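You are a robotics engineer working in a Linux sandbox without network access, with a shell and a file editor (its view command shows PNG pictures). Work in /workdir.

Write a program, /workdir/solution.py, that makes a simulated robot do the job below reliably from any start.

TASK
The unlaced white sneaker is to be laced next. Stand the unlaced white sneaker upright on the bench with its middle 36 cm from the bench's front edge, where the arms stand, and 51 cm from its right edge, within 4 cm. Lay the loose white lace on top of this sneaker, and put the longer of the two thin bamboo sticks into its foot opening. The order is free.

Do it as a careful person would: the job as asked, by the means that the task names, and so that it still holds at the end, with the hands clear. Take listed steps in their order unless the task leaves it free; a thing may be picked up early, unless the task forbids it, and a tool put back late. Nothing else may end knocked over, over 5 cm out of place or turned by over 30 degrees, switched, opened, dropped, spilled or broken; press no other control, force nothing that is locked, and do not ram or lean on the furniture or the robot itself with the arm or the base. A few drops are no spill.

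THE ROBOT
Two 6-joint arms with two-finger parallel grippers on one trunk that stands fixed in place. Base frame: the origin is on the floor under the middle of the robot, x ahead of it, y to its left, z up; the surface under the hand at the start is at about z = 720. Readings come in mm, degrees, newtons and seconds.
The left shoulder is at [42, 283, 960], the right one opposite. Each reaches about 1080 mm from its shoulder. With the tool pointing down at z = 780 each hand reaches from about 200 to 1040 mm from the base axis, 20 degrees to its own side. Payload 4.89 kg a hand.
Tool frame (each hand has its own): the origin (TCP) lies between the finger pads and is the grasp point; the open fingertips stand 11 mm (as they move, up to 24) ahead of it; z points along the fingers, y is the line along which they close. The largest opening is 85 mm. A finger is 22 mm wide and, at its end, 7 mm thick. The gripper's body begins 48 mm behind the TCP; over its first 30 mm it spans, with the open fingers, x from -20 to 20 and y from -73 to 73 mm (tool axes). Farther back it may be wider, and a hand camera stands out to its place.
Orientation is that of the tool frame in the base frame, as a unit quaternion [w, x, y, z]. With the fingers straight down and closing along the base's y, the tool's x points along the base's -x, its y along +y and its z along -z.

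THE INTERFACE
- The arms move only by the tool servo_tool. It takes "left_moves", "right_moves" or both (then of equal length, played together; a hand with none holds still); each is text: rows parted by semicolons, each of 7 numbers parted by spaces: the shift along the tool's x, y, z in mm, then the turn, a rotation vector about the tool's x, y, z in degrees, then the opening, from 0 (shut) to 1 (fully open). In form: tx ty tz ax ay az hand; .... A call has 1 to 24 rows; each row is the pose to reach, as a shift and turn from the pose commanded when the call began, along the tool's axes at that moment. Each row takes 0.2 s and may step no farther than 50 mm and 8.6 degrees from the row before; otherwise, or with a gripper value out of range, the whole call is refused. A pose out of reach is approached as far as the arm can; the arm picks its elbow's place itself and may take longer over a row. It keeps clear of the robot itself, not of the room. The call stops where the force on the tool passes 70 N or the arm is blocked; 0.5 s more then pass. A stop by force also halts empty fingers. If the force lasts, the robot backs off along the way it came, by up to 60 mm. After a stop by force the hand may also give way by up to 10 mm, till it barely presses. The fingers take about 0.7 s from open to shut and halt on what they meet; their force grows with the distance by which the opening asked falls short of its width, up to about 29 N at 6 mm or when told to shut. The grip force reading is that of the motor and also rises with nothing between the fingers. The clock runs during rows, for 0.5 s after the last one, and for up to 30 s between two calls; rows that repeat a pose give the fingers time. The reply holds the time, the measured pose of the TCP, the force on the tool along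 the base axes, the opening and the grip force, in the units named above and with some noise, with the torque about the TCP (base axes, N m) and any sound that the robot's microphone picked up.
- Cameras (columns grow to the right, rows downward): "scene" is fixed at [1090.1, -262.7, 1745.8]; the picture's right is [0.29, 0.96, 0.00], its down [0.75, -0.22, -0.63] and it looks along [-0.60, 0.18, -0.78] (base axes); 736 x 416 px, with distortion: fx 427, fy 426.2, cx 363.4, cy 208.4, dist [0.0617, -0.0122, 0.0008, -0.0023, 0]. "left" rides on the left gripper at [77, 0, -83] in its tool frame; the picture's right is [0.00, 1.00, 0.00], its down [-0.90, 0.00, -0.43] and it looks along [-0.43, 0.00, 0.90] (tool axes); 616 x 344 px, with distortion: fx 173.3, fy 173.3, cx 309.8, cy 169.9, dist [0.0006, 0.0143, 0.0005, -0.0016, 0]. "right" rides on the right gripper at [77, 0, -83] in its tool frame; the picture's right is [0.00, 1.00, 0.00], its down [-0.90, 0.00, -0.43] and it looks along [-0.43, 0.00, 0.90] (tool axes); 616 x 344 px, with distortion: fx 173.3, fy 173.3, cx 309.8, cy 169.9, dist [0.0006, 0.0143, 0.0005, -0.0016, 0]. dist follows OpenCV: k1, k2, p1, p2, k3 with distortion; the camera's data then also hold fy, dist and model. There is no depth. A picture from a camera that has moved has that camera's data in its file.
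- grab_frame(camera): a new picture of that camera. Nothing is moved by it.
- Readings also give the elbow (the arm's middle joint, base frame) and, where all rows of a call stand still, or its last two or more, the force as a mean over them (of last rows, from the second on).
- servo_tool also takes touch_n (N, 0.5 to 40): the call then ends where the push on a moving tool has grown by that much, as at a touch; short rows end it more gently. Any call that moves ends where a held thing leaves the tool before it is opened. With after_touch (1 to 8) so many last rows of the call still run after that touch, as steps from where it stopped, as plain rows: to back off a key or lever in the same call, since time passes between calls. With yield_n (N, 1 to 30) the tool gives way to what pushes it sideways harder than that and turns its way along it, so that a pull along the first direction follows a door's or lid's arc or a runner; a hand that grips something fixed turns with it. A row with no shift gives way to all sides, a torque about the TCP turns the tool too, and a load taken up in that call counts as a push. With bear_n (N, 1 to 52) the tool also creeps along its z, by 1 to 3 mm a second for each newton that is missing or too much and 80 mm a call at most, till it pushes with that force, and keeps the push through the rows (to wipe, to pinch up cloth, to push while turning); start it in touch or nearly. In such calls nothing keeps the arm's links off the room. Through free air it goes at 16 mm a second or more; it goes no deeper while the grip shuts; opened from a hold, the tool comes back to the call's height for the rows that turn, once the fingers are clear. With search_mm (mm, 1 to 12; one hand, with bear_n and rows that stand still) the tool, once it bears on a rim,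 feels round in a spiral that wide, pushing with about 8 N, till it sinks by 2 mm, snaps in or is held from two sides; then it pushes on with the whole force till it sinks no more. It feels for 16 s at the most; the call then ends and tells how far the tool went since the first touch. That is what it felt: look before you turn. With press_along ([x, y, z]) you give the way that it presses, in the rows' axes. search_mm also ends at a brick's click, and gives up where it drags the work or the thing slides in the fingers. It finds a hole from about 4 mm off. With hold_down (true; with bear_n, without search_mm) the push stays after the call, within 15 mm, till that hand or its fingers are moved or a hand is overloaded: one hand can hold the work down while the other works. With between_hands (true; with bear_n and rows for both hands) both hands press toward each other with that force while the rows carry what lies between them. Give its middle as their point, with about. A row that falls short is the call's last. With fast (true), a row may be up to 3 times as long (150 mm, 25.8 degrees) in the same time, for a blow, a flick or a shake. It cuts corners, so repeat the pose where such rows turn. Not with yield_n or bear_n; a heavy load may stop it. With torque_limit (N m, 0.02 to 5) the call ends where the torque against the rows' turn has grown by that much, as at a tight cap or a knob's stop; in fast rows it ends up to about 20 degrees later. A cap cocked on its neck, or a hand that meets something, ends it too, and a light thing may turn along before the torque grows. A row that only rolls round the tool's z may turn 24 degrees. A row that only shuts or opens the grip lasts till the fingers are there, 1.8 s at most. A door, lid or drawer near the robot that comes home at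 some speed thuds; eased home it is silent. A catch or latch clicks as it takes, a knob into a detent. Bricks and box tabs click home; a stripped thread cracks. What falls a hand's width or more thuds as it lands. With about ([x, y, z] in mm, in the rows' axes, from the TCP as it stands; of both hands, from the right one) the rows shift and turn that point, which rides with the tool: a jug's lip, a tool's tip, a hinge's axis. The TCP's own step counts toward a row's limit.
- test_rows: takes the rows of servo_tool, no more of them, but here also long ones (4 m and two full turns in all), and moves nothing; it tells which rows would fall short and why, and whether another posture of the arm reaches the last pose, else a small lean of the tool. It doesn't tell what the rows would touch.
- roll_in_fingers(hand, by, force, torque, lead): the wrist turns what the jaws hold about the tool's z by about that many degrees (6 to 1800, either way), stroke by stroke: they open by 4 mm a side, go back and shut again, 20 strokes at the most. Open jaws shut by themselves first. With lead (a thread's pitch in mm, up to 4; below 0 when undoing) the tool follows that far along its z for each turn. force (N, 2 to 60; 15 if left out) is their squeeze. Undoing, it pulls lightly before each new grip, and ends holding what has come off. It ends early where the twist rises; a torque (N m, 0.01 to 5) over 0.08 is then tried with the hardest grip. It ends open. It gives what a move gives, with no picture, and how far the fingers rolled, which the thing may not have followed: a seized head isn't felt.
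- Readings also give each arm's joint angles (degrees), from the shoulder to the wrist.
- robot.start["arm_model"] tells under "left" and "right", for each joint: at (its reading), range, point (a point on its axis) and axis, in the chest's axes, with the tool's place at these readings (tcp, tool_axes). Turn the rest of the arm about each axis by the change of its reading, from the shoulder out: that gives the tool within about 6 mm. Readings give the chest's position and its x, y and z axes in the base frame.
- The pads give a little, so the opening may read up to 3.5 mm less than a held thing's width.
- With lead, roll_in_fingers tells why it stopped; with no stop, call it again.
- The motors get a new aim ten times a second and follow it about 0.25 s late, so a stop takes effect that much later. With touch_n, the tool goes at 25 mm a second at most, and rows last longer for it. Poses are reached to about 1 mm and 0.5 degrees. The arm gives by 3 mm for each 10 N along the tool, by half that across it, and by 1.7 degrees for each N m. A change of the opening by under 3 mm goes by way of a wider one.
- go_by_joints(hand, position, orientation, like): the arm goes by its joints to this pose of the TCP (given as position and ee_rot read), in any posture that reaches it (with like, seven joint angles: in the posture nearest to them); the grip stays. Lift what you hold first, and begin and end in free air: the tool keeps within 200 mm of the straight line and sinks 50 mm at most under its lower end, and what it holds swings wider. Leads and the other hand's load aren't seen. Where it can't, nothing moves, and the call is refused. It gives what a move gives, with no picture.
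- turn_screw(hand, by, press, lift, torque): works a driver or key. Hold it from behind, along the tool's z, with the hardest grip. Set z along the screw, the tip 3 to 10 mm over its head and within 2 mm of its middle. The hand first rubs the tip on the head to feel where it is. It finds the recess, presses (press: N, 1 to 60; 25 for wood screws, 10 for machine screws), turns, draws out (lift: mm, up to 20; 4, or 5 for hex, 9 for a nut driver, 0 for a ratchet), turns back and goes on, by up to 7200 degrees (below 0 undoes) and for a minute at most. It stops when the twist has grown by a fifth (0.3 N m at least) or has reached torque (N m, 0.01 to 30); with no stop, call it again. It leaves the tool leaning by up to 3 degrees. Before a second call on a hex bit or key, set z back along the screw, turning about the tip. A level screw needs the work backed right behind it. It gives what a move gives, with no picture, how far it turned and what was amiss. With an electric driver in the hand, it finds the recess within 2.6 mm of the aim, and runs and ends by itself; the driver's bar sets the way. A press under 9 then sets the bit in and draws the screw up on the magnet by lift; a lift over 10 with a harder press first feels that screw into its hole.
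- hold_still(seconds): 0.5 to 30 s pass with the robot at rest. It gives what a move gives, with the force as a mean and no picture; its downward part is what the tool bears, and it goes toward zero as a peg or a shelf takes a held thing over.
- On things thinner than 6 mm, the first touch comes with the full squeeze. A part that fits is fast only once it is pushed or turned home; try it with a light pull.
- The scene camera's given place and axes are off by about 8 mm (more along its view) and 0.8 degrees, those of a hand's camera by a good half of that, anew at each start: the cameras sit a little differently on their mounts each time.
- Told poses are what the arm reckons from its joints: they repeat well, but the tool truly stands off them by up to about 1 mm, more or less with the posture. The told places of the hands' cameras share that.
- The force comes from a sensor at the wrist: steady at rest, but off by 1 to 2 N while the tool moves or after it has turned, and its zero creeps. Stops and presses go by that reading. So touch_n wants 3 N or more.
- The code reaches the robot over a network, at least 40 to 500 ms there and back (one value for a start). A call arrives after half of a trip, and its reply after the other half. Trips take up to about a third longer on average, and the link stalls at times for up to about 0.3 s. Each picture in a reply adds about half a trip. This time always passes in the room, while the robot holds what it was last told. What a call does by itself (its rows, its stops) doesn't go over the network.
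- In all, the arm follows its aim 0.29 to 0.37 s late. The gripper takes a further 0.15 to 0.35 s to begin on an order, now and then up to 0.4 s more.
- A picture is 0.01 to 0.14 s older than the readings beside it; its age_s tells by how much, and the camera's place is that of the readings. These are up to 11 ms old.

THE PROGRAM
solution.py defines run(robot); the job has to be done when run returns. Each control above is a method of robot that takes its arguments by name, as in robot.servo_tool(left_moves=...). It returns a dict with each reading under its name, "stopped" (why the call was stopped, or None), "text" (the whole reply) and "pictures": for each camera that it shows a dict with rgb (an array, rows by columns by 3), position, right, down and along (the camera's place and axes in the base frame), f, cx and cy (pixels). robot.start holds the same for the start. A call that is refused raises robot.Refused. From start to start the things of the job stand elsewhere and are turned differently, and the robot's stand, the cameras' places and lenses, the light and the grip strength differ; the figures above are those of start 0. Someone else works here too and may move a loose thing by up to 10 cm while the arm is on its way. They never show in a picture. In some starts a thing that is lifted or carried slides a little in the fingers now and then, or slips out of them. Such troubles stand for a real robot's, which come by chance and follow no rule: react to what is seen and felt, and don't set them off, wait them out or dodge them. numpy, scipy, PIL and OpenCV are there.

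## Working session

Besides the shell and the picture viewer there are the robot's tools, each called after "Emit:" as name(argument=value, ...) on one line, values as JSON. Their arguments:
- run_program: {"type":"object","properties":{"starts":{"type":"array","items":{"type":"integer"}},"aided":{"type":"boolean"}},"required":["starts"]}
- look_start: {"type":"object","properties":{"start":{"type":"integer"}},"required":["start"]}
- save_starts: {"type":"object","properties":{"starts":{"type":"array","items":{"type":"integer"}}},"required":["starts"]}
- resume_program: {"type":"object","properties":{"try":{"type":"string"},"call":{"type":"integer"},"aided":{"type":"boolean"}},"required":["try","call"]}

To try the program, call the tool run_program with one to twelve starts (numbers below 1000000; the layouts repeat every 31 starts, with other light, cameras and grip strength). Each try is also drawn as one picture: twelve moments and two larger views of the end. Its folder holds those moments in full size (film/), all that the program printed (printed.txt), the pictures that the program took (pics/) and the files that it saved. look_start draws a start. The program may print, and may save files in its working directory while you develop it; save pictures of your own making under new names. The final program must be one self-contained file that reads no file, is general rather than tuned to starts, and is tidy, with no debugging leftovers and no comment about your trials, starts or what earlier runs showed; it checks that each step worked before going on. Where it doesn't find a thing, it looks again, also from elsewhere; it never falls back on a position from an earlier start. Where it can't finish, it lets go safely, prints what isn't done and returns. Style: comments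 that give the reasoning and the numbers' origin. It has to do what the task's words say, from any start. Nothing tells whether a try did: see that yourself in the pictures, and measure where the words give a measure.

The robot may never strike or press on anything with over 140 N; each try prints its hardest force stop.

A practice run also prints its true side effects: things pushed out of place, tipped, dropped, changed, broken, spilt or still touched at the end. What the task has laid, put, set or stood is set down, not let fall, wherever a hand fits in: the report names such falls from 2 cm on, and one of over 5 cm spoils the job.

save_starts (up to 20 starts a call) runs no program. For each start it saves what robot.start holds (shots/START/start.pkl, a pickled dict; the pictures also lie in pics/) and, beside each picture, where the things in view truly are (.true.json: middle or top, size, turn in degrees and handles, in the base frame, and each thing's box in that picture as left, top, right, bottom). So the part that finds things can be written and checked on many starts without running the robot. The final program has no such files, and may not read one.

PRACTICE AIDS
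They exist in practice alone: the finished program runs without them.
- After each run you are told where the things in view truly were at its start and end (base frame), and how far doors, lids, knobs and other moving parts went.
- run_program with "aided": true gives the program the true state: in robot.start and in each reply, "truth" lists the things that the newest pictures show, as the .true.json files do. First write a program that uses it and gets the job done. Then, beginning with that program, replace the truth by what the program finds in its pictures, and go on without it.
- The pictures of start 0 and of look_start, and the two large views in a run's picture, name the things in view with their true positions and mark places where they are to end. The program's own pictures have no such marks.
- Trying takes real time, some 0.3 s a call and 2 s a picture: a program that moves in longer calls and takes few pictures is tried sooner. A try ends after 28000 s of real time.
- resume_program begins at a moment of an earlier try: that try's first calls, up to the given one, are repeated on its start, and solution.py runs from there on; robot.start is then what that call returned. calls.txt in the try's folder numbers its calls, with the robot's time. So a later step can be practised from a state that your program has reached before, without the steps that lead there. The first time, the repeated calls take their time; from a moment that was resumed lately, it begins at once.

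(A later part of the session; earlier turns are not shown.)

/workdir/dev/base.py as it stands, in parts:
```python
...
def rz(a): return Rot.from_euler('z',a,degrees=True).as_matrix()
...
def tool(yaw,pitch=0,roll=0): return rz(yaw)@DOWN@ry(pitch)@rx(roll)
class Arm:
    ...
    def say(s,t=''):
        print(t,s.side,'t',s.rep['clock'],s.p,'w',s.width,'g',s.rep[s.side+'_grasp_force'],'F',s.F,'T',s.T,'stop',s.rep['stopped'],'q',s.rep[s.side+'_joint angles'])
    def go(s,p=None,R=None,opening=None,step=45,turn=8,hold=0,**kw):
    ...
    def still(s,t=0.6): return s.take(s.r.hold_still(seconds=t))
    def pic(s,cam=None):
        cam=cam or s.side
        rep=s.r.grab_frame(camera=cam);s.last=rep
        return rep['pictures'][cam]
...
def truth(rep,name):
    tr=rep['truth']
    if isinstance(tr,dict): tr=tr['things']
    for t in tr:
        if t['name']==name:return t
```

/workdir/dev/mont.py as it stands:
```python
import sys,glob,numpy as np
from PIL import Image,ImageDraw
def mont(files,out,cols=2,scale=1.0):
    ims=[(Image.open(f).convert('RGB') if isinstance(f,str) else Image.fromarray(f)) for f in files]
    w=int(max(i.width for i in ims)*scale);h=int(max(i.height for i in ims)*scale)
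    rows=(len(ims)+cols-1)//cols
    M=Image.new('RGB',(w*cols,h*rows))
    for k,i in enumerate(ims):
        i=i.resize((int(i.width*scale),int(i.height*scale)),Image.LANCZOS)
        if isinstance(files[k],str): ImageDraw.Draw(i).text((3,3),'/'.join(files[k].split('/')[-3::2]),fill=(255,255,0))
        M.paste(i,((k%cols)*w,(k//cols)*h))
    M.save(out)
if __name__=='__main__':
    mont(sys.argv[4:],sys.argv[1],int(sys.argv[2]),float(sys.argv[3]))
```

View /tmp/a.png

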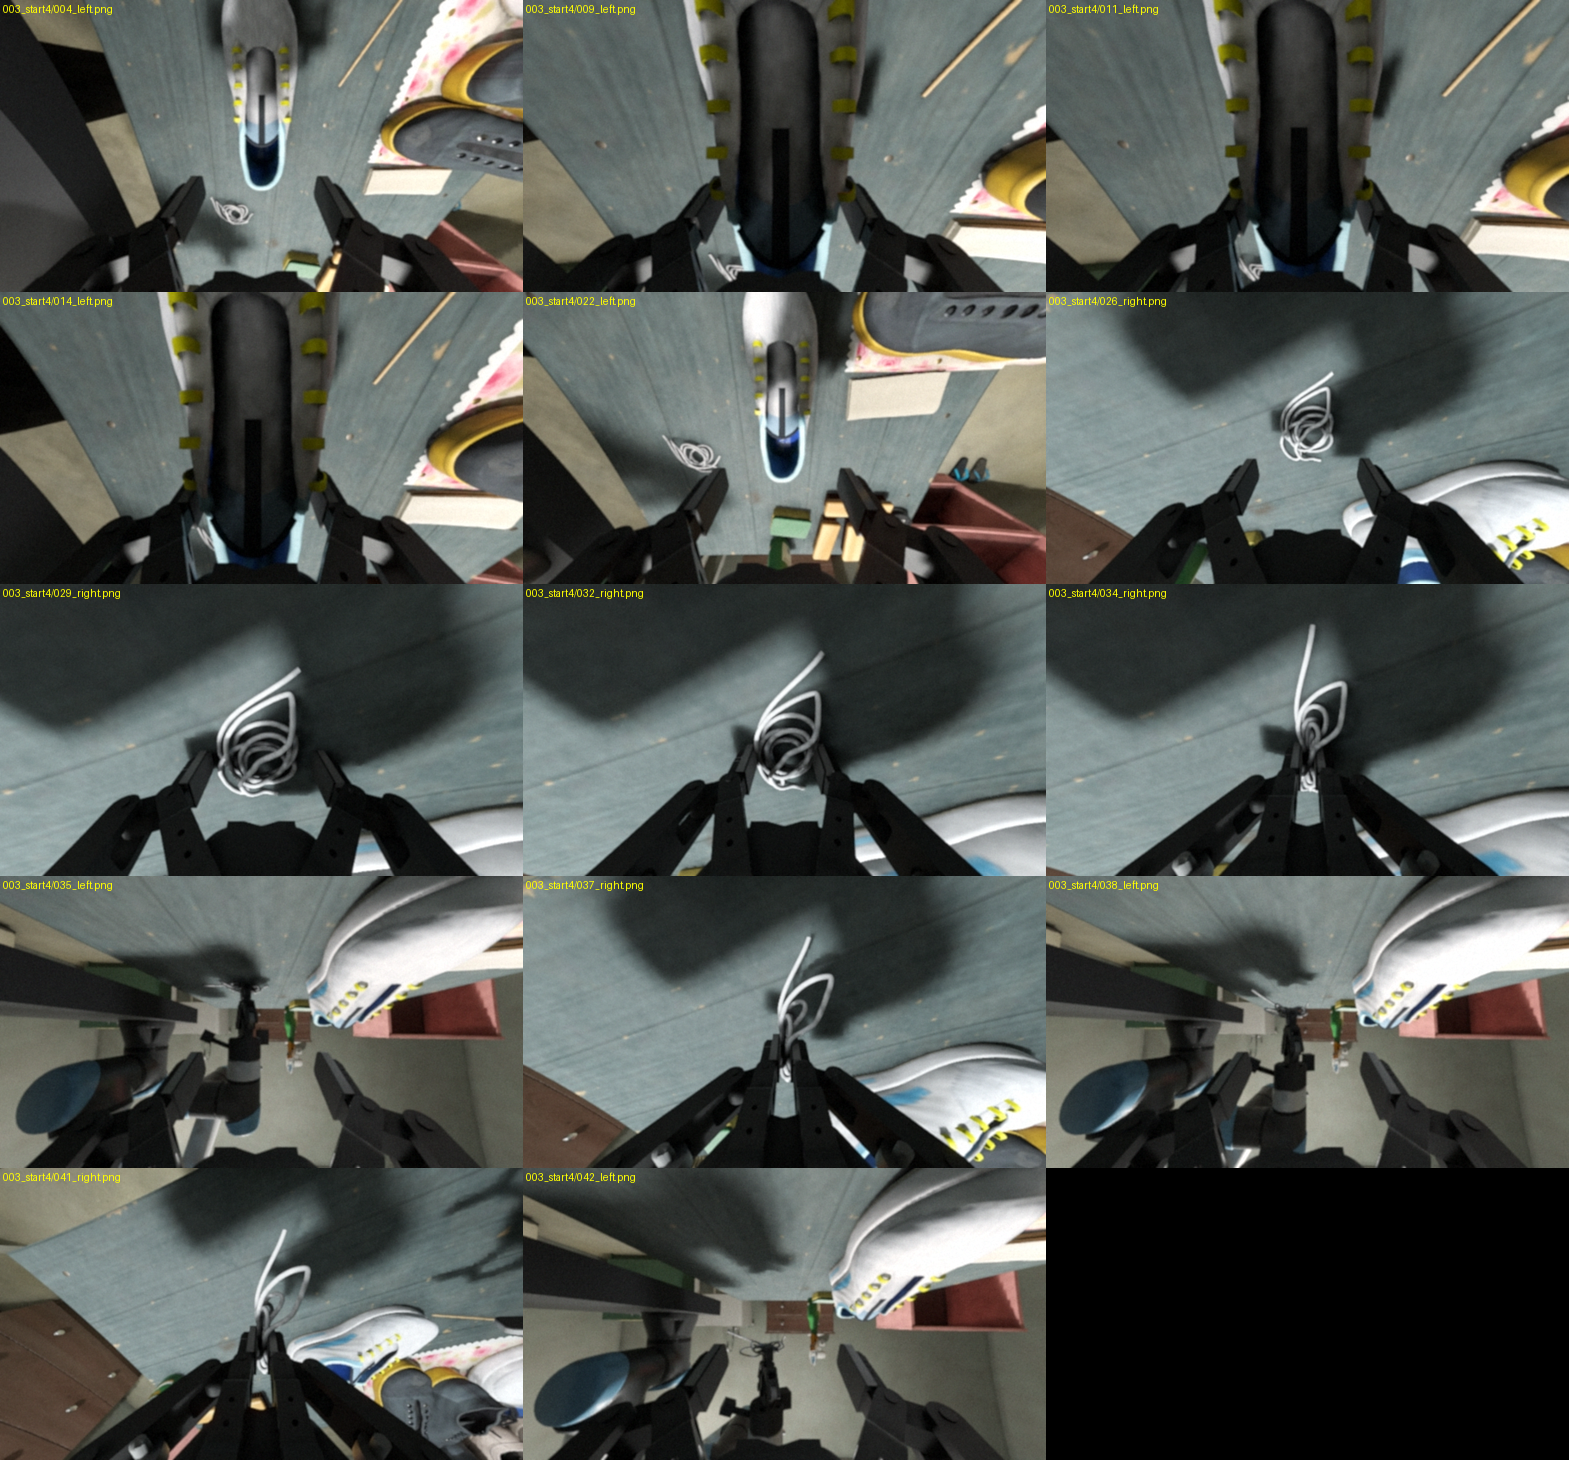

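```bash
cd /workdir; cat dev/base.py > solution.py; cat >> solution.py <<'E'
def run(robot):
    L=Arm(robot,'left');R=Arm(robot,'right')
    t=truth(robot.start,'unlaced white sneaker');S=np.array(t['centre']);S[2]=720;yaw=t['yaw']
    La=np.array(truth(robot.start,'white lace')['centre'])
    st=truth(robot.start,'bamboo lacing stick')
    G=np.array(truth(robot.start,'workbench')['top'])+[0,-100,0]
    Z=np.array([0,0,1.])
    R.go([400,-480,1100],tool(0))
    g=np.array([-45,-1,64])
    L.go(S+rz(yaw)@g+120*Z,tool(yaw-180),hold=2)
    L.go(S+rz(yaw)@g+40*Z);
    L.go(S+rz(yaw)@g,step=5,touch_n=6)
    L.go(opening=0,hold=3)
    L.go(L.p+35*Z,step=8,hold=4)
    L.go(G+rz(90)@g+35*Z,tool(-90),step=20,hold=3)
    L.go(G+rz(90)@g-10*Z,step=3,touch_n=6)
    L.go(opening=1,hold=2)
    L.go(L.p+120*Z,step=20)
    W=lambda *a:G+rz(90)@np.array(a)
    # fingertip reach against opening
    L.go([400,200,850],tool(0))
    for o in (1,.8,.6,.45,.3,.15,0):
        L.go([400,200,755],opening=o,hold=5);L.go([400,200,720],step=1.5,touch_n=4);L.still();L.say('reach')
    L.go([400,200,860],opening=.4)
    # stick
    C=np.array(st['centre']);d=rz(st['yaw'])@[1,0,0]
    p=C-d*55
    L.go([*p[:2],860],tool(st['yaw']));L.pic()
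    L.go([*p[:2],755]);L.pic();L.go([*p[:2],720],step=1.5,touch_n=4);L.say('touch')
    L.go(L.p+Z*2.5,hold=1);L.go(opening=0,hold=2);L.say('shut');L.pic()
    L.go(L.p+Z*150,step=15,hold=2);L.say('lift');L.pic();print(truth(L.last,'bamboo lacing stick'))
    R.go([400,-350,950],tool(30,-30))
    th=50;Rt=tool(90,th);u=-Rt[:,0];print(u)
    tip=np.array([-140,0,21])
    L.go(W(-90,0,130)-Rt@tip,Rt,step=25,hold=2);L.say();L.pic();R.pic();print(truth(R.last,'bamboo lacing stick'))
    L.go(W(-95,0,80)-Rt@tip,step=5,touch_n=3);L.say()
    L.go(W(-48,0,28)-Rt@tip,step=4,touch_n=3);L.say();L.pic();R.pic();print(truth(R.last,'bamboo lacing stick'))
    L.go(W(-30,0,5)-Rt@tip,step=2,touch_n=3);L.say();L.pic();R.pic();print(truth(R.last,'bamboo lacing stick'))
    L.go(opening=.3,hold=2);L.pic();R.pic();print(truth(R.last,'bamboo lacing stick'))
    L.go(L.p-Rt[:,2]*50,step=10);L.go(L.p+Z*60)
    L.go([450,100,900],tool(-70,-45));L.pic();print(truth(L.last,'bamboo lacing stick'))
    # lace
    R.go([La[0]+8,La[1],800],tool(-20),hold=2)
    R.go([La[0]+8,La[1],745]);
    R.go([La[0]+8,La[1],738],opening=.85,hold=2);
    R.go([La[0]+8,La[1],742],opening=.6,hold=2);R.say()
    R.go([La[0]+8,La[1],745],opening=0,hold=5);R.say()
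    R.go(R.p+Z*170,step=10,hold=2);R.say()
    R.go(W(25,0,200),tool(-90),step=25,hold=2);R.say();R.pic();L.pic()
    R.go(W(25,0,130),step=10)
    R.go(W(25,0,90),step=2,touch_n=3);R.say();R.pic();L.pic();print(truth(L.last,'white lace'))
    R.go(R.p+Z*3,opening=.3,hold=2);R.go(opening=.6,hold=1);R.go(opening=1,hold=1);R.pic()
    R.go(R.p+Z*100,step=10,hold=2);R.pic();L.pic();print(truth(L.last,'white lace'))
    R.go([400,-480,1100],tool(0));R.still(10);L.pic();L.pic('scene');print(truth(L.last,'white lace'))
E
```

```text
(no output)
```

Emit:
run_program(starts=[4], aided=true)

```text
start 4: the program ran to its end; ended at 155 s after 85 calls; force stops 2, the hardest at 90 N; side effects: none; picture: runs/004_start4/film.png
truly, at the start (base frame, mm): unlaced white sneaker middle [458.0, 27.0, 773.0], turned 93.0 degrees; workbench top [585.0, -20.0, 720.0], turned -90.0 degrees; white lace middle [401.0, -257.0, 727.0]; bamboo lacing stick middle [620.0, 125.0, 722.0], turned 65.0 degrees; white sneaker middle [741.0, 245.0, 773.0], turned -54.0 degrees; striped lace middle [729.0, 297.0, 750.0]; shoe cleaner spray trigger middle [559.0, -531.0, 900.0], turned to -0.0 degrees (shut 0.0, open 20.0)
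truly, at the end (base frame, mm): unlaced white sneaker middle [458.0, 132.0, 773.0], turned 85.0 degrees; workbench top [585.0, -20.0, 720.0], turned -90.0 degrees; white lace middle [598.0, -100.0, 728.0]; bamboo lacing stick middle [620.0, 125.0, 722.0], turned 65.0 degrees; shoe cleaner spray trigger middle [559.0, -531.0, 900.0], turned to -0.0 degrees (shut 0.0, open 20.0); shoe cleaner spray middle [570.0, -560.0, 832.0], turned -70.0 degrees; white sneaker middle [741.0, 245.0, 773.0], turned -54.0 degrees; striped lace middle [729.0, 297.0, 750.0]; black canvas shoe middle [807.0, -32.0, 764.0], turned 169.0 degrees; sponge middle [600.0, -450.0, 736.0]; cream polishing rag middle [772.0, -133.0, 726.0], its own corners [[693.0, -107.0, 723.0], [695.0, -108.0, 729.0], [844.0, -97.0, 729.0], [842.0, -94.0, 723.0]], 55% lying open; black canvas shoe middle [868.0, 60.0, 764.0], turned -6.0 degrees
truly, parts that move: shoe cleaner spray trigger turns from 0 (shut) to 20 (open) degrees: -0 at the start, -0 to -0 on the way, -0 at the end
.12  0.2 ] stop None q [34.2, 44.8, 0.0, 74.5, 153.3, 50.8, 136.5]
{'name': 'bamboo lacing stick', 'centre': [620.0, 125.0, 722.0], 'size': [170.0, 4.0, 4.0], 'yaw': 65.0, 'tilt': 0, 'foot_top_z': [720.0, 724.0]}
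 left t 87.1 [ 585.2 -289.2  921.2] w 0.0 g 29.0 F [-0.1 -0.3  0.3] T [0.05 0.   0.01] stop None q [34.5, 49.0, 0.0, 74.9, 158.1, 51.0, 136.9]
 left t 91.5 [ 584.2 -242.5  869.5] w 0.0 g 28.8 F [0.1 0.6 0.2] T [-0.03 -0.01  0.  ] stop None q [31.4, 49.3, 0.0, 83.3, 164.7, 49.2, 133.4]
{'name': 'bamboo lacing stick', 'centre': [620.0, 125.0, 722.0], 'size': [170.0, 4.0, 4.0], 'yaw': 65.0, 'tilt': 0, 'foot_top_z': [720.0, 724.0]}
 left t 95.9 [ 585.3 -223.7  845.2] w 0.0 g 28.6 F [ 0.1 -0.4 -0.1] T [ 0.03  0.03 -0.01] stop None q [30.0, 50.2, 0.0, 86.0, 167.3, 48.5, 131.9]
{'name': 'bamboo lacing stick', 'centre': [620.0, 125.0, 722.0], 'size': [170.0, 4.0, 4.0], 'yaw': 65.0, 'tilt': 0, 'foot_top_z': [720.0, 724.0]}
{'name': 'bamboo lacing stick', 'centre': [620.0, 125.0, 722.0], 'size': [170.0, 4.0, 4.0], 'yaw': 65.0, 'tilt': 0, 'foot_top_z': [720.0, 724.0]}
{'name': 'bamboo lacing stick', 'centre': [620.0, 125.0, 722.0], 'size': [170.0, 4.0, 4.0], 'yaw': 65.0, 'tilt': 0, 'foot_top_z': [720.0, 724.0]}
 right t 113.5 [ 408.8 -256.8  742.9] w 51.6 g 1.5 F [-0.9 -0.3  3.3] T [ 0.05 -0.17  0.03] stop None q [4.8, 20.0, 0.0, 143.1, 163.6, 90.1, 24.5]
 right t 115.5 [ 410.  -256.5  746.6] w 8.4 g 34.1 F [-0.7 -0.9  9.4] T [ 0.09 -0.18  0.02] stop None q [5.0, 19.4, 0.0, 142.8, 162.8, 90.3, 24.7]
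 right t 120.0 [ 409.7 -257.7  913.8] w 8.1 g 32.1 F [-0.8 -0.5 -0.6] T [ 0.06 -0.12  0.04] stop None q [4.7, -8.0, 0.0, 133.1, 125.1, 90.1, 24.3]
 right t 123.2 [585.8 -95.2 920.6] w 7.3 g 29.6 F [-3.8 -2.2 -2. ] T [ 0.23 -0.57  0.25] stop None q [19.2, 22.0, 0.0, 97.3, 119.9, 90.1, 109.3]
 right t 131.1 [585.3 -95.3 809.7] w 7.3 g 29.2 F [-0.1  0.   0.1] T [ 0.   -0.04  0.09] stop None q [19.2, 31.1, 0.0, 103.0, 134.6, 90.1, 109.2]
{'name': 'white lace', 'centre': [589.0, -92.0, 781.0], 'corners': [[632.0, -41.0, 722.0], [606.0, -30.0, 790.0], [569.0, -129.0, 778.0], [584.0, -134.0, 787.0]], 'top_z': 807.0}
{'name': 'white lace', 'centre': [598.0, -100.0, 728.0], 'corners': [[649.0, -46.0, 722.0], [605.0, -53.0, 723.0], [578.0, -133.0, 729.0], [609.0, -145.0, 723.0]], 'top_z': 746.0}
{'name': 'white lace', 'centre': [598.0, -100.0, 728.0], 'corners': [[649.0, -46.0, 722.0], [605.0, -53.0, 723.0], [578.0, -133.0, 729.0], [609.0, -145.0, 723.0]], 'top_z': 746.0}
```

```bash
cd /workdir; head -14 runs/004_start4/printed.txt | cut -c1-220; head -20 runs/004_start4/calls.txt | cut -c1-200
```

```text
reach left t 32.9 [399.3 198.7 788.7] w 85.3 g 0.0 F [-0.5 -0.2 -0.2] T [ 0.02  0.01 -0.01] stop None q [13.8, 12.8, 0.0, 138.2, 150.7, 90.0, 13.5]
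reach left t 39.3 [398.9 195.8 757.2] w 68.3 g 0.1 F [0.1 0.4 0. ] T [-0.06  0.02  0.  ] stop None q [12.7, 18.5, 0.0, 140.3, 159.7, 87.5, 10.9]
reach left t 43.8 [399.7 199.1 760.4] w 51.3 g 1.0 F [-0.4 -1.   2.8] T [-0.13  0.02 -0.03] stop None q [11.9, 17.7, 0.0, 140.4, 158.6, 87.1, 10.0]
reach left t 48.3 [400.4 199.4 762.7] w 38.9 g 2.3 F [ 0.6 -2.7  4. ] T [-0.16  0.07 -0.03] stop None q [12.0, 17.3, 0.0, 140.3, 158.4, 87.3, 10.1]
reach left t 52.6 [400.6 198.3 764.1] w 25.9 g 1.9 F [-2.1 -2.3  6.9] T [-0.16 -0.02 -0.05] stop None q [12.1, 17.1, 0.0, 140.2, 158.1, 87.3, 10.4]
reach left t 57.0 [401.2 199.2 764. ] w 12.7 g 0.2 F [ 0.2 -0.2  0.4] T [ 0.06  0.04 -0.01] stop None q [12.1, 17.2, 0.0, 140.2, 158.1, 87.5, 10.3]
reach left t 62.9 [399.7 200.5 744.2] w 0.0 g 28.7 F [-0.1 -0.1  0.2] T [ 0.   -0.01 -0.01] stop None q [11.9, 20.9, 0.0, 140.8, 162.5, 87.5, 10.2]
touch left t 71.6 [596.8  74.8 743.3] w 34.0 g 0.1 F [-0.4  0.   0.3] T [ 0.   -0.05  0.03] stop stopped in row 11 (left hand): the force on the tool changed by as much as was asked; the commanded pose now lies on the ro
shut left t 74.7 [596.8  74.8 745.1] w 3.5 g 31.5 F [-0.9  0.2 -0.3] T [-0.03 -0.11  0.  ] stop None q [20.6, 39.7, 0.0, 100.1, 139.7, 90.0, 85.7]
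lift left t 77.0 [597.3  74.6 824.8] w 0.0 g 29.1 F [-0.8  0.4 -0.1] T [-0.05 -0.08  0.01] stop stopped in row 7 (left hand): the held thing left the tool; the commanded pose is now the measured one q [20.6, 32.1, 0.0, 9
{'name': 'bamboo lacing stick', 'centre': [620.0, 125.0, 722.0], 'size': [170.0, 4.0, 4.0], 'yaw': 65.0, 'tilt': 0, 'foot_top_z': [720.0, 724.0]}
[ 1.42727521e-16  6.42787610e-01 -7.66044443e-01]
 left t 83.6 [ 584.7 -283.3  970.5] w 0.0 g 29.3 F [-1.6  0.2 -2.6] T [-0.37 -0.12  0.2 ] stop None q [34.2, 44.8, 0.0, 74.5, 153.3, 50.8, 136.5]
{'name': 'bamboo lacing stick', 'centre': [620.0, 125.0, 722.0], 'size': [170.0, 4.0, 4.0], 'yaw': 65.0, 'tilt': 0, 'foot_top_z': [720.0, 724.0]}
1 2.1 s servo_tool
2 5.5 s servo_tool
3 6.7 s servo_tool
4 9.2 s servo_tool
5 11.8 s servo_tool
6 14.3 s servo_tool
7 17.7 s servo_tool
8 21.6 s servo_tool
9 23.8 s servo_tool
10 25.8 s servo_tool
11 28.9 s servo_tool
12 30.3 s servo_tool
13 31.6 s servo_tool
14 32.9 s hold_still
15 34.1 s servo_tool
16 38.1 s servo_tool
17 39.3 s hold_still
18 41.3 s servo_tool
19 42.5 s servo_tool
20 43.8 s hold_still
```

View /workdir/runs/004_start4/film.png

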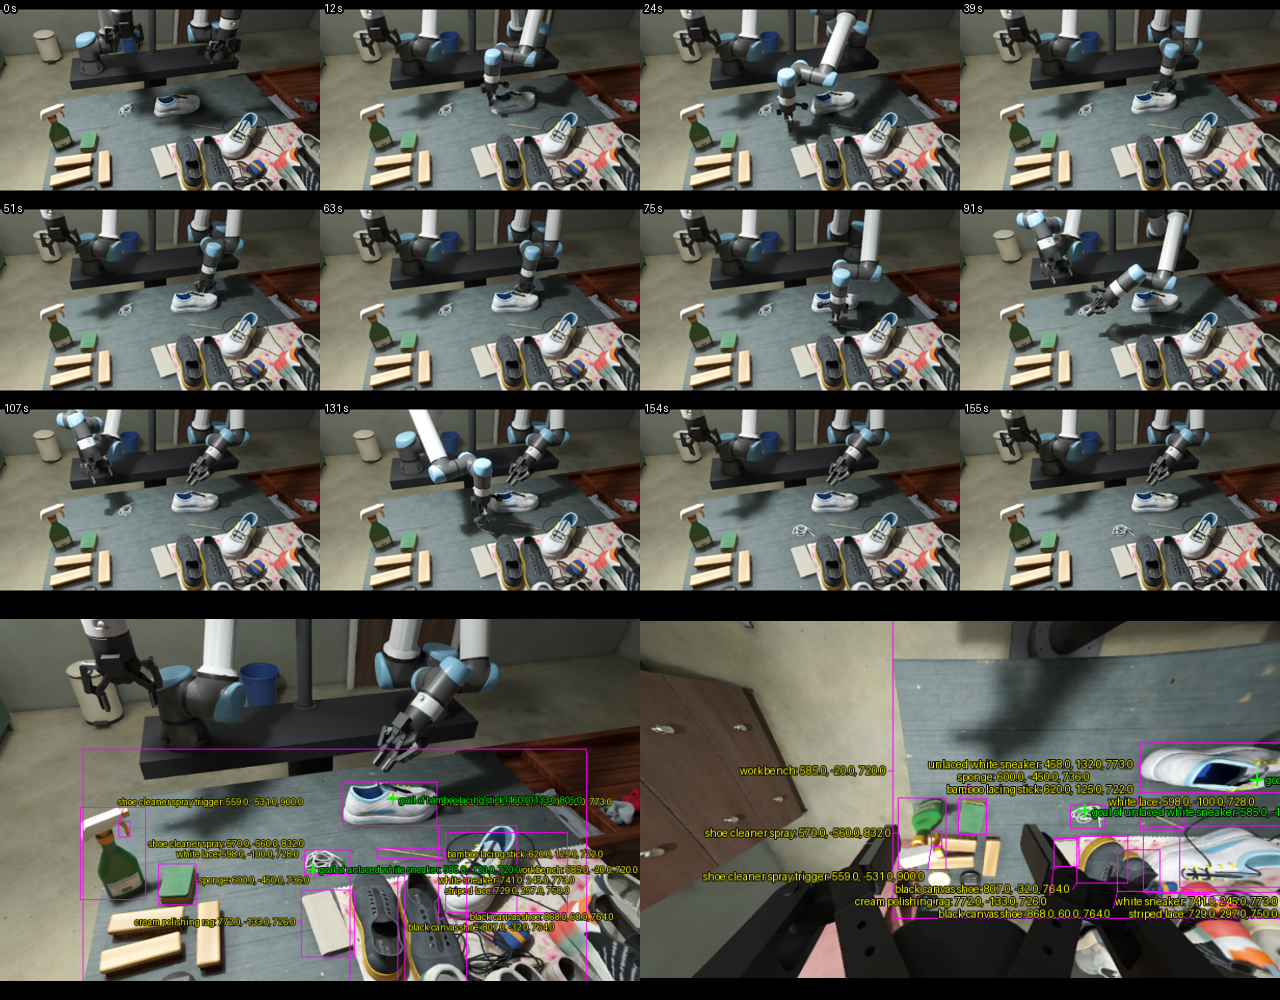

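```bash
cd /workdir; R=runs/004_start4; ls $R/pics/*.png | head -12; python3 dev/mont.py /tmp/a.png 2 1.0 $R/film/00* $R/film/01* $R/film/02* $(ls $R/pics/*left.png | sed -n 2,4p)
```

```text
runs/004_start4/pics/000_left.png
runs/004_start4/pics/000_right.png
runs/004_start4/pics/000_scene.png
runs/004_start4/pics/046_left.png
runs/004_start4/pics/049_left.png
runs/004_start4/pics/054_left.png
runs/004_start4/pics/056_left.png
runs/004_start4/pics/060_left.png
runs/004_start4/pics/061_right.png
runs/004_start4/pics/065_left.png
runs/004_start4/pics/066_right.png
runs/004_start4/pics/068_left.png
```

View /tmp/a.png

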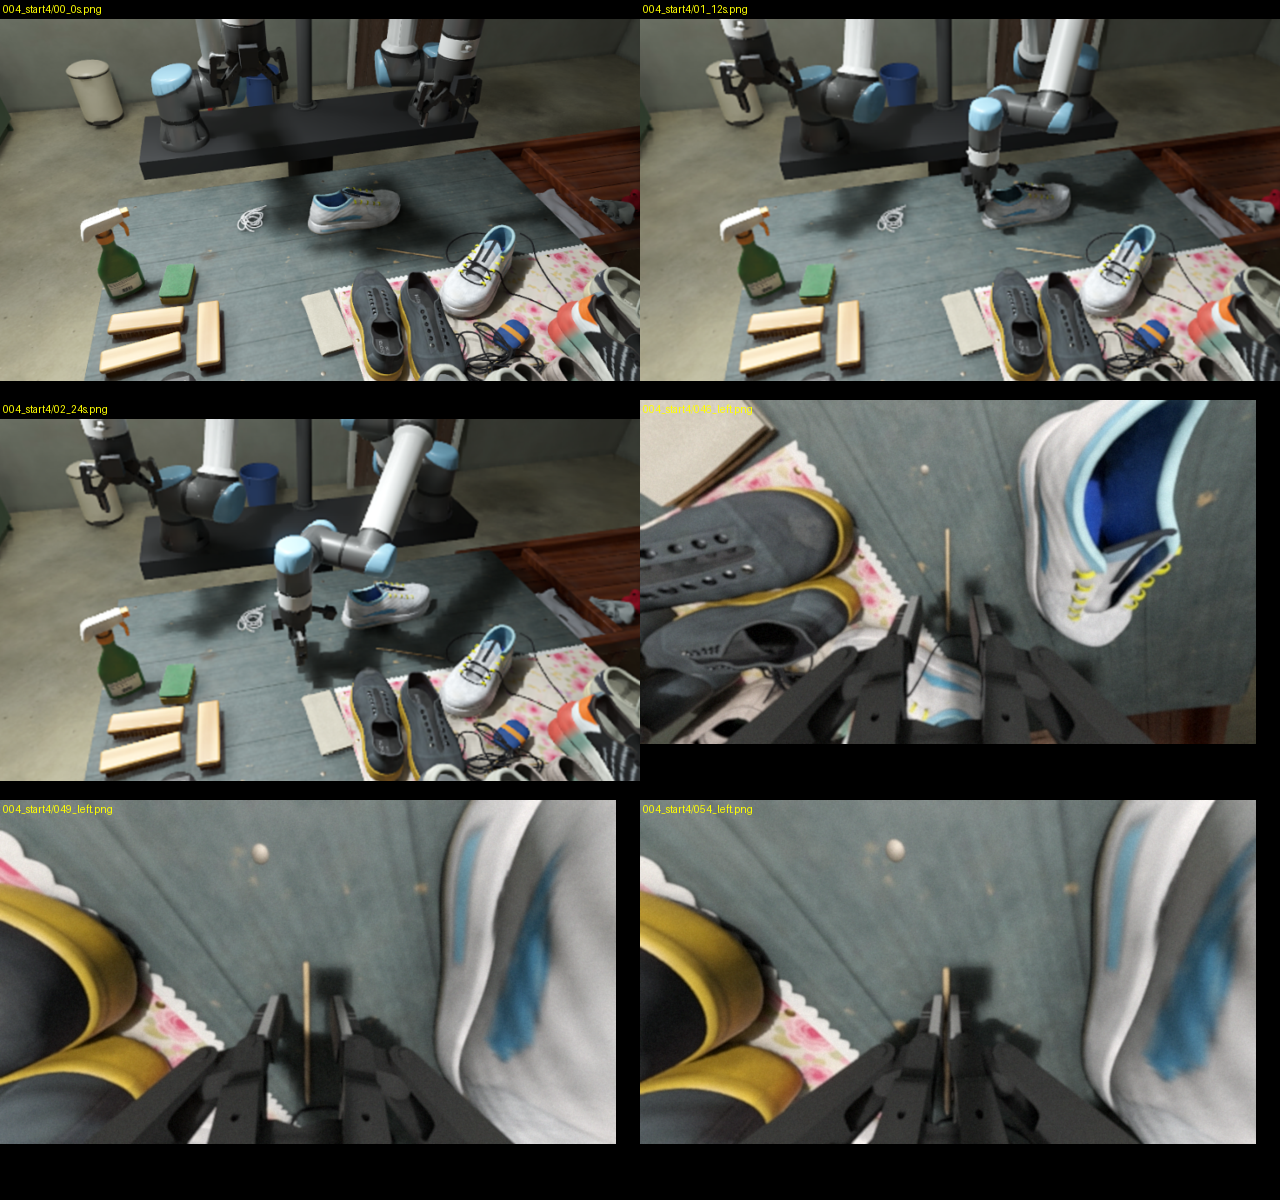

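```bash
cd /workdir; cat dev/base.py > solution.py; cat >> solution.py <<'E'
def run(robot):
    L=Arm(robot,'left');R=Arm(robot,'right')
    Z=np.array([0,0,1.])
    L.go([420,380,800],tool(0))
    for o in (1,.8,.6,.45,.3,.15,0):
        L.go([420,380,755],opening=o,hold=5);L.go([420,380,720],step=1.5,touch_n=4);L.still();L.say('reach')
    L.go([420,380,900],opening=.3)
    L.go([560,100,900],tool(65));L.pic()
    for off,dz in ((20,0),(20,1),(50,0),(50,-1),(50,1),(50,2)):
        st=truth(L.last,'bamboo lacing stick')
        C=np.array(st['centre']);d=rz(st['yaw'])@[1,0,0]
        p=C-d*off
        L.go([*p[:2],780],tool(st['yaw']),opening=.25)
        L.go([*p[:2],752]);L.go([*p[:2],730],step=1.5,touch_n=4);L.say('touch %s %s'%(off,dz))
        z=L.p[2]+dz
        L.go([*p[:2],z],hold=1);L.go(opening=0,hold=4);L.say('shut')
        L.go(L.p+Z*16,step=3,hold=6);L.say('lift');L.pic();print(truth(L.last,'bamboo lacing stick'))
        L.still(4);L.say('held');L.pic();print(truth(L.last,'bamboo lacing stick'))
        L.go([*p[:2],z+2],step=4);L.go(opening=.25,hold=2);L.go(L.p+Z*40);L.pic()
E
```

```text
(no output)
```

Emit:
run_program(starts=[0], aided=true)

```text
start 0: the program ran to its end; ended at 186 s after 103 calls; force stops 0; side effects: none; picture: runs/005_start0/film.png
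truly, at the start (base frame, mm): unlaced white sneaker middle [317.0, 56.0, 773.0], turned -42.0 degrees; workbench top [535.0, -20.0, 720.0], turned -90.0 degrees; white lace middle [351.0, -257.0, 727.0]; bamboo lacing stick middle [570.0, 125.0, 722.0], turned 65.0 degrees; white sneaker middle [691.0, 245.0, 773.0], turned -54.0 degrees; striped lace middle [679.0, 297.0, 750.0]; shoe cleaner spray trigger middle [509.0, -531.0, 900.0], turned to -0.0 degrees (shut 0.0, open 20.0); brown dusting brush middle [705.0, -385.0, 737.0], turned -2.0 degrees; cream polishing rag middle [722.0, -133.0, 726.0], its own corners [[643.0, -107.0, 723.0], [645.0, -108.0, 729.0], [794.0, -97.0, 729.0], [792.0, -94.0, 723.0]], 55% lying open; sponge middle [550.0, -450.0, 736.0]; blue palm brush middle [849.0, 232.0, 735.0], turned -65.0 degrees; black canvas shoe middle [818.0, 60.0, 764.0], turned -6.0 degrees
truly, at the end (base frame, mm): unlaced white sneaker middle [317.0, 56.0, 773.0], turned -42.0 degrees; workbench top [535.0, -20.0, 720.0], turned -90.0 degrees; white lace middle [351.0, -257.0, 727.0]; bamboo lacing stick middle [574.0, 125.0, 722.0], turned 65.0 degrees; white sneaker middle [691.0, 245.0, 773.0], turned -54.0 degrees; black canvas shoe middle [757.0, -32.0, 764.0], turned 169.0 degrees; striped lace middle [679.0, 297.0, 750.0]; black canvas shoe middle [818.0, 60.0, 764.0], turned -6.0 degrees; cream polishing rag middle [722.0, -133.0, 726.0], its own corners [[643.0, -107.0, 723.0], [645.0, -108.0, 729.0], [794.0, -97.0, 729.0], [792.0, -94.0, 723.0]], 55% lying open; blue palm brush middle [849.0, 232.0, 735.0], turned -65.0 degrees; black lace middle [881.0, 161.0, 742.0]; black lace middle [887.0, 176.0, 730.0]; shoe cleaner spray trigger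 middle [509.0, -531.0, 900.0], turned to -0.0 degrees (shut 0.0, open 20.0); short bamboo stick middle [907.0, 230.0, 722.0], turned 84.0 degrees; brown dusting brush middle [705.0, -385.0, 737.0], turned -2.0 degrees; sponge middle [550.0, -450.0, 736.0]
truly, parts that move: shoe cleaner spray trigger turns from 0 (shut) to 20 (open) degrees: -0 at the start, -0 to -0 on the way, -0 at the end
 'centre': [570.0, 126.0, 737.0], 'size': [170.0, 4.0, 4.0], 'yaw': 65.0, 'tilt': 0, 'foot_top_z': [735.0, 739.0]}
held left t 136.3 [548.8  81.  759.1] w 3.5 g 25.0 F [ 0.   0.1 -0.7] T [-0.02  0.   -0.02] stop None q [21.6, 34.3, 0.0, 108.0, 142.3, 89.8, 86.5]
{'name': 'bamboo lacing stick', 'centre': [570.0, 126.0, 737.0], 'size': [170.0, 4.0, 4.0], 'yaw': 65.0, 'tilt': 0, 'foot_top_z': [735.0, 739.0]}
touch 50 1 left t 146.1 [548.6  80.6 743.9] w 20.9 g 0.0 F [-0.1  0.2  0.7] T [-0.02 -0.03  0.  ] stop stopped in row 8 (left hand): the force on the tool changed by as much as was asked; the commanded pose now lies on the row's line, as far along as the tool got q [21.7, 36.0, 0.0, 108.1, 144.2, 89.9, 86.5]
shut left t 149.7 [549.4  80.4 744.9] w 3.5 g 25.2 F [ 0.2  0.1 -0.6] T [-0.01  0.03 -0.01] stop None q [21.7, 36.0, 0.0, 108.0, 144.0, 89.8, 86.5]
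lift left t 153.0 [548.9  80.5 760.8] w 3.5 g 25.0 F [ 0.1  0.  -1. ] T [0.   0.01 0.  ] stop None q [21.7, 34.1, 0.0, 107.9, 142.0, 89.8, 86.5]
{'name': 'bamboo lacing stick', 'centre': [571.0, 126.0, 738.0], 'size': [170.0, 4.0, 4.0], 'yaw': 65.0, 'tilt': 1, 'foot_top_z': [736.0, 740.0]}
held left t 158.0 [549.   80.5 760.8] w 3.5 g 24.9 F [-0.1 -0.1 -0.8] T [ 0.01 -0.01 -0.01] stop None q [21.7, 34.1, 0.0, 107.9, 142.0, 89.8, 86.5]
{'name': 'bamboo lacing stick', 'centre': [571.0, 126.0, 738.0], 'size': [170.0, 4.0, 4.0], 'yaw': 65.0, 'tilt': 1, 'foot_top_z': [736.0, 740.0]}
touch 50 2 left t 167.8 [549.9  81.4 744.1] w 20.9 g 0.1 F [-0.1  0.2  0.1] T [-0.02 -0.03  0.  ] stop stopped in row 8 (left hand): the force on the tool changed by as much as was asked; the commanded pose now lies on the row's line, as far along as the tool got q [21.8, 36.1, 0.0, 107.9, 144.0, 90.3, 87.1]
shut left t 171.6 [549.7  79.9 747.3] w 0.0 g 23.2 F [-0.1 -0.3  2.9] T [-0.01 -0.06 -0.02] stop None q [21.9, 35.8, 0.0, 107.8, 143.7, 90.3, 87.2]
lift left t 174.8 [549.4  80.3 762.2] w 0.0 g 23.1 F [ 0.5  0.  -1.1] T [ 0.02  0.07 -0.02] stop None q [21.9, 34.1, 0.0, 107.7, 141.7, 90.3, 87.2]
{'name': 'bamboo lacing stick', 'centre': [574.0, 125.0, 722.0], 'size': [170.0, 4.0, 4.0], 'yaw': 65.0, 'tilt': 90, 'foot_top_z': [720.0, 724.0]}
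held left t 180.0 [549.4  80.3 762.2] w 0.0 g 23.4 F [ 0.2  1.  -1. ] T [-0.13  0.02 -0.01] stop None q [21.9, 34.1, 0.0, 107.7, 141.7, 90.3, 87.2]
{'name': 'bamboo lacing stick', 'centre': [574.0, 125.0, 722.0], 'size': [170.0, 4.0, 4.0], 'yaw': 65.0, 'tilt': 90, 'foot_top_z': [720.0, 724.0]}
```

```bash
cd /workdir; sed -e 's/stop stopped in row/STOP/; s/(left hand): the force.*got//; s/ q \[.*//; s/.name.: .bamboo lacing stick., //' runs/005_start0/printed.txt | cut -c1-150
```

```text
reach left t 10.8 [420.7 380.3 730.8] w 85.3 g 0.1 F [-0.2 -0.3  0.1] T [0.06 0.   0.01] stop None
reach left t 17.9 [420.  379.9 736.8] w 68.4 g 0.6 F [ 0.2 -0.7  1.2] T [0.1  0.02 0.01] stop None
reach left t 24.4 [420.3 380.  740.7] w 51.3 g 0.0 F [-0.3 -0.2  1. ] T [ 0.04 -0.04  0.02] stop None
reach left t 30.8 [419.6 380.  742.7] w 38.3 g 0.0 F [ 0.4 -0.4  0.4] T [0.05 0.05 0.02] stop None
reach left t 36.9 [420.3 379.8 743.9] w 25.2 g 0.0 F [0.4 0.1 1.1] T [0.   0.06 0.02] stop None
reach left t 42.8 [420.3 380.1 744.2] w 12.5 g 0.1 F [0.4 0.1 0.6] T [-0.02  0.05  0.02] stop None
reach left t 49.0 [420.1 380.1 743.9] w 0.0 g 20.9 F [-0.2 -0.2  0.3] T [ 0.02 -0.02  0.01] stop None
touch 20 0 left t 59.1 [561.2 106.7 744.2] w 21.2 g 0.0 F [ 0.  -0.1  0.4] T [ 0.   -0.01  0.  ] STOP 7 
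shut left t 62.8 [562.3 106.4 743.7] w 3.5 g 24.4 F [-0.2  0.   0.1] T [ 0.01 -0.02  0.  ] stop None
lift left t 66.1 [562.1 106.4 759.9] w 3.5 g 24.8 F [ 0.3  0.2 -0.7] T [-0.04  0.04 -0.01] stop None
{'centre': [571.0, 125.0, 738.0], 'size': [170.0, 4.0, 4.0], 'yaw': 65.0, 'tilt': 1, 'foot_top_z': [736.0, 740.0]}
held left t 71.1 [562.1 106.4 759.9] w 3.5 g 25.0 F [-0.8  0.4 -0.5] T [-0.07 -0.11 -0.01] stop None
{'centre': [571.0, 125.0, 738.0], 'size': [170.0, 4.0, 4.0], 'yaw': 65.0, 'tilt': 1, 'foot_top_z': [736.0, 740.0]}
touch 20 1 left t 81.1 [561.4 107.4 743.8] w 20.9 g 0.1 F [-0.9  0.4  0.7] T [-0.07 -0.1   0.  ] STOP 8 
shut left t 84.6 [561.7 108.4 744.9] w 3.5 g 24.9 F [-0.4  0.2 -0.3] T [-0.06 -0.05 -0.01] stop None
lift left t 87.9 [561.5 108.4 760.6] w 3.5 g 24.6 F [-0.9  0.6 -0.4] T [-0.08 -0.14 -0.01] stop None
{'centre': [570.0, 126.0, 738.0], 'size': [170.0, 4.0, 4.0], 'yaw': 65.0, 'tilt': 1, 'foot_top_z': [736.0, 740.0]}
held left t 93.1 [561.5 108.4 760.7] w 3.5 g 24.4 F [-0.8  0.3 -0.7] T [-0.05 -0.11 -0.01] stop None
{'centre': [570.0, 126.0, 738.0], 'size': [170.0, 4.0, 4.0], 'yaw': 65.0, 'tilt': 1, 'foot_top_z': [736.0, 740.0]}
touch 50 0 left t 102.8 [549.4  80.8 744.1] w 20.9 g 0.1 F [0.  0.  0.4] T [ 0.01 -0.03  0.01] STOP 8 
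shut left t 106.3 [548.3  80.4 744.3] w 3.5 g 24.6 F [ 0.7 -0.3  0.7] T [0.05 0.07 0.01] stop None
lift left t 109.5 [548.3  80.4 759.4] w 3.5 g 24.7 F [ 0.1  0.1 -1. ] T [-0.01  0.01 -0.02] stop None
{'centre': [569.0, 126.0, 737.0], 'size': [170.0, 4.0, 4.0], 'yaw': 65.0, 'tilt': 0, 'foot_top_z': [735.0, 739.0]}
held left t 114.7 [548.3  80.4 759.4] w 3.5 g 24.7 F [-0.3  0.3 -0.7] T [-0.04 -0.04 -0.02] stop None
{'centre': [569.0, 126.0, 737.0], 'size': [170.0, 4.0, 4.0], 'yaw': 65.0, 'tilt': 0, 'foot_top_z': [735.0, 739.0]}
touch 50 -1 left t 124.4 [548.8  80.6 744. ] w 20.9 g 0.0 F [0.  0.4 0.5] T [-0.05  0.    0.  ] STOP 8 
shut left t 127.9 [548.8  80.5 744.1] w 3.5 g 25.3 F [-0.5  0.2  3.7] T [0.02 0.02 0.02] stop None
lift left t 131.3 [548.8  81.  759.1] w 3.5 g 24.9 F [ 0.3 -0.2 -1. ] T [ 0.03  0.04 -0.02] stop None
{'centre': [570.0, 126.0, 737.0], 'size': [170.0, 4.0, 4.0], 'yaw': 65.0, 'tilt': 0, 'foot_top_z': [735.0, 739.0]}
held left t 136.3 [548.8  81.  759.1] w 3.5 g 25.0 F [ 0.   0.1 -0.7] T [-0.02  0.   -0.02] stop None
{'centre': [570.0, 126.0, 737.0], 'size': [170.0, 4.0, 4.0], 'yaw': 65.0, 'tilt': 0, 'foot_top_z': [735.0, 739.0]}
touch 50 1 left t 146.1 [548.6  80.6 743.9] w 20.9 g 0.0 F [-0.1  0.2  0.7] T [-0.02 -0.03  0.  ] STOP 8 
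shut left t 149.7 [549.4  80.4 744.9] w 3.5 g 25.2 F [ 0.2  0.1 -0.6] T [-0.01  0.03 -0.01] stop None
lift left t 153.0 [548.9  80.5 760.8] w 3.5 g 25.0 F [ 0.1  0.  -1. ] T [0.   0.01 0.  ] stop None
{'centre': [571.0, 126.0, 738.0], 'size': [170.0, 4.0, 4.0], 'yaw': 65.0, 'tilt': 1, 'foot_top_z': [736.0, 740.0]}
held left t 158.0 [549.   80.5 760.8] w 3.5 g 24.9 F [-0.1 -0.1 -0.8] T [ 0.01 -0.01 -0.01] stop None
{'centre': [571.0, 126.0, 738.0], 'size': [170.0, 4.0, 4.0], 'yaw': 65.0, 'tilt': 1, 'foot_top_z': [736.0, 740.0]}
touch 50 2 left t 167.8 [549.9  81.4 744.1] w 20.9 g 0.1 F [-0.1  0.2  0.1] T [-0.02 -0.03  0.  ] STOP 8 
shut left t 171.6 [549.7  79.9 747.3] w 0.0 g 23.2 F [-0.1 -0.3  2.9] T [-0.01 -0.06 -0.02] stop None
lift left t 174.8 [549.4  80.3 762.2] w 0.0 g 23.1 F [ 0.5  0.  -1.1] T [ 0.02  0.07 -0.02] stop None
{'centre': [574.0, 125.0, 722.0], 'size': [170.0, 4.0, 4.0], 'yaw': 65.0, 'tilt': 90, 'foot_top_z': [720.0, 724.0]}
held left t 180.0 [549.4  80.3 762.2] w 0.0 g 23.4 F [ 0.2  1.  -1. ] T [-0.13  0.02 -0.01] stop None
{'centre': [574.0, 125.0, 722.0], 'size': [170.0, 4.0, 4.0], 'yaw': 65.0, 'tilt': 90, 'foot_top_z': [720.0, 724.0]}
```

```bash
cd /workdir; cat dev/base.py > solution.py; cat >> solution.py <<'E'
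def run(robot):
    L=Arm(robot,'left');R=Arm(robot,'right')
    t=truth(robot.start,'unlaced white sneaker');S=np.array(t['centre']);S[2]=720;yaw=t['yaw']
    La=np.array(truth(robot.start,'white lace')['centre'])
    st=truth(robot.start,'bamboo lacing stick')
    G=np.array(truth(robot.start,'workbench')['top'])+[0,-100,0]
    Z=np.array([0,0,1.])
    R.go([400,-480,1100],tool(0))
    g=np.array([-45,-1,64])
    for k in range(2):
        L.go(S+rz(yaw)@g+70*Z,tool(yaw-180),hold=2);L.pic()
        t=truth(L.last,'unlaced white sneaker');S=np.array(t['centre']);S[2]=720;yaw=t['yaw']
    L.go(S+rz(yaw)@g+40*Z);
    L.go(S+rz(yaw)@g,step=5,touch_n=6)
    L.go(opening=0,hold=3)
    L.go(L.p+35*Z,step=8,hold=4)
    L.go(G+rz(90)@g+35*Z,tool(-90),step=20,hold=3)
    L.go(G+rz(90)@g-10*Z,step=3,touch_n=6)
    L.go(opening=1,hold=2)
    L.go(L.p+120*Z,step=20);L.pic()
    t=truth(L.last,'unlaced white sneaker');S=np.array(t['centre']);S[2]=720;yaw=t['yaw'];print(t)
    W=lambda *a:S+rz(yaw)@np.array(a)
    # stick
    for z in (880,790):
        C=np.array(st['centre']);d=rz(st['yaw'])@[1,0,0]
        p=C-d*55
        L.go([*p[:2],z],tool(st['yaw']),opening=.25);L.pic();st=truth(L.last,'bamboo lacing stick');print(truth(L.last,'short bamboo stick'))
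    L.go([*p[:2],755]);L.go([*p[:2],720],step=1.5,touch_n=4);L.say('touch')
    L.go(opening=0,hold=4);L.say('shut')
    L.go(L.p+Z*150,step=15,hold=2);L.say('lift');L.pic();print(truth(L.last,'bamboo lacing stick'))
    R.go([380,-250,880],tool(10,-35))
    th=50;Rt=tool(yaw,th);u=-Rt[:,0]
    tip=np.array([-140,0,22])
    L.go(W(-90,0,130)-Rt@tip,Rt,step=25,hold=2);L.say();L.pic();R.pic();print(truth(R.last,'bamboo lacing stick'))
    L.go(W(-85,0,80)-Rt@tip,step=5,touch_n=3);L.say()
    L.go(W(-48,0,34)-Rt@tip,step=4,touch_n=3);L.say();L.pic();R.pic();print(truth(R.last,'bamboo lacing stick'))
    L.go(W(-34,0,15)-Rt@tip,step=2,touch_n=3);L.say();L.pic();R.pic();print(truth(R.last,'bamboo lacing stick'))
    L.go(opening=.3,hold=2);L.pic();R.pic();print(truth(R.last,'bamboo lacing stick'))
    L.go(L.p-Rt[:,2]*50,step=10);L.go(L.p+Z*60)
    L.go([500,150,950],tool(0));L.go([500,100,900],tool(-70,-45));L.pic();print(truth(L.last,'bamboo lacing stick'))
    # lace
    for k in range(2):
        R.go([La[0]+8,La[1],800],tool(-20),hold=2);R.pic();La=np.array(truth(R.last,'white lace')['centre'])
    R.go([La[0]+8,La[1],745]);
    R.go([La[0]+8,La[1],738],opening=.85,hold=2);
    R.go([La[0]+8,La[1],742],opening=.6,hold=2);R.say()
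    R.go([La[0]+8,La[1],745],opening=0,hold=5);R.say()
    R.go(R.p+Z*170,step=10,hold=2);R.say()
    R.go(W(25,0,200),tool(-90),step=25,hold=2);R.say();R.pic();L.pic()
    R.go(W(25,0,130),step=10)
    R.go(W(25,0,90),step=2,touch_n=3);R.say();R.pic();L.pic();print(truth(L.last,'white lace'))
    R.go(R.p+Z*3,opening=.3,hold=2);R.go(opening=.6,hold=1);R.go(opening=1,hold=1);R.pic()
    R.go(R.p+Z*100,step=10,hold=2);R.pic();L.pic();print(truth(L.last,'white lace'))
    R.go([400,-480,1100],tool(0));R.still(10);L.pic();L.pic('scene');print(truth(L.last,'white lace'))
E
```

```text
(no output)
```

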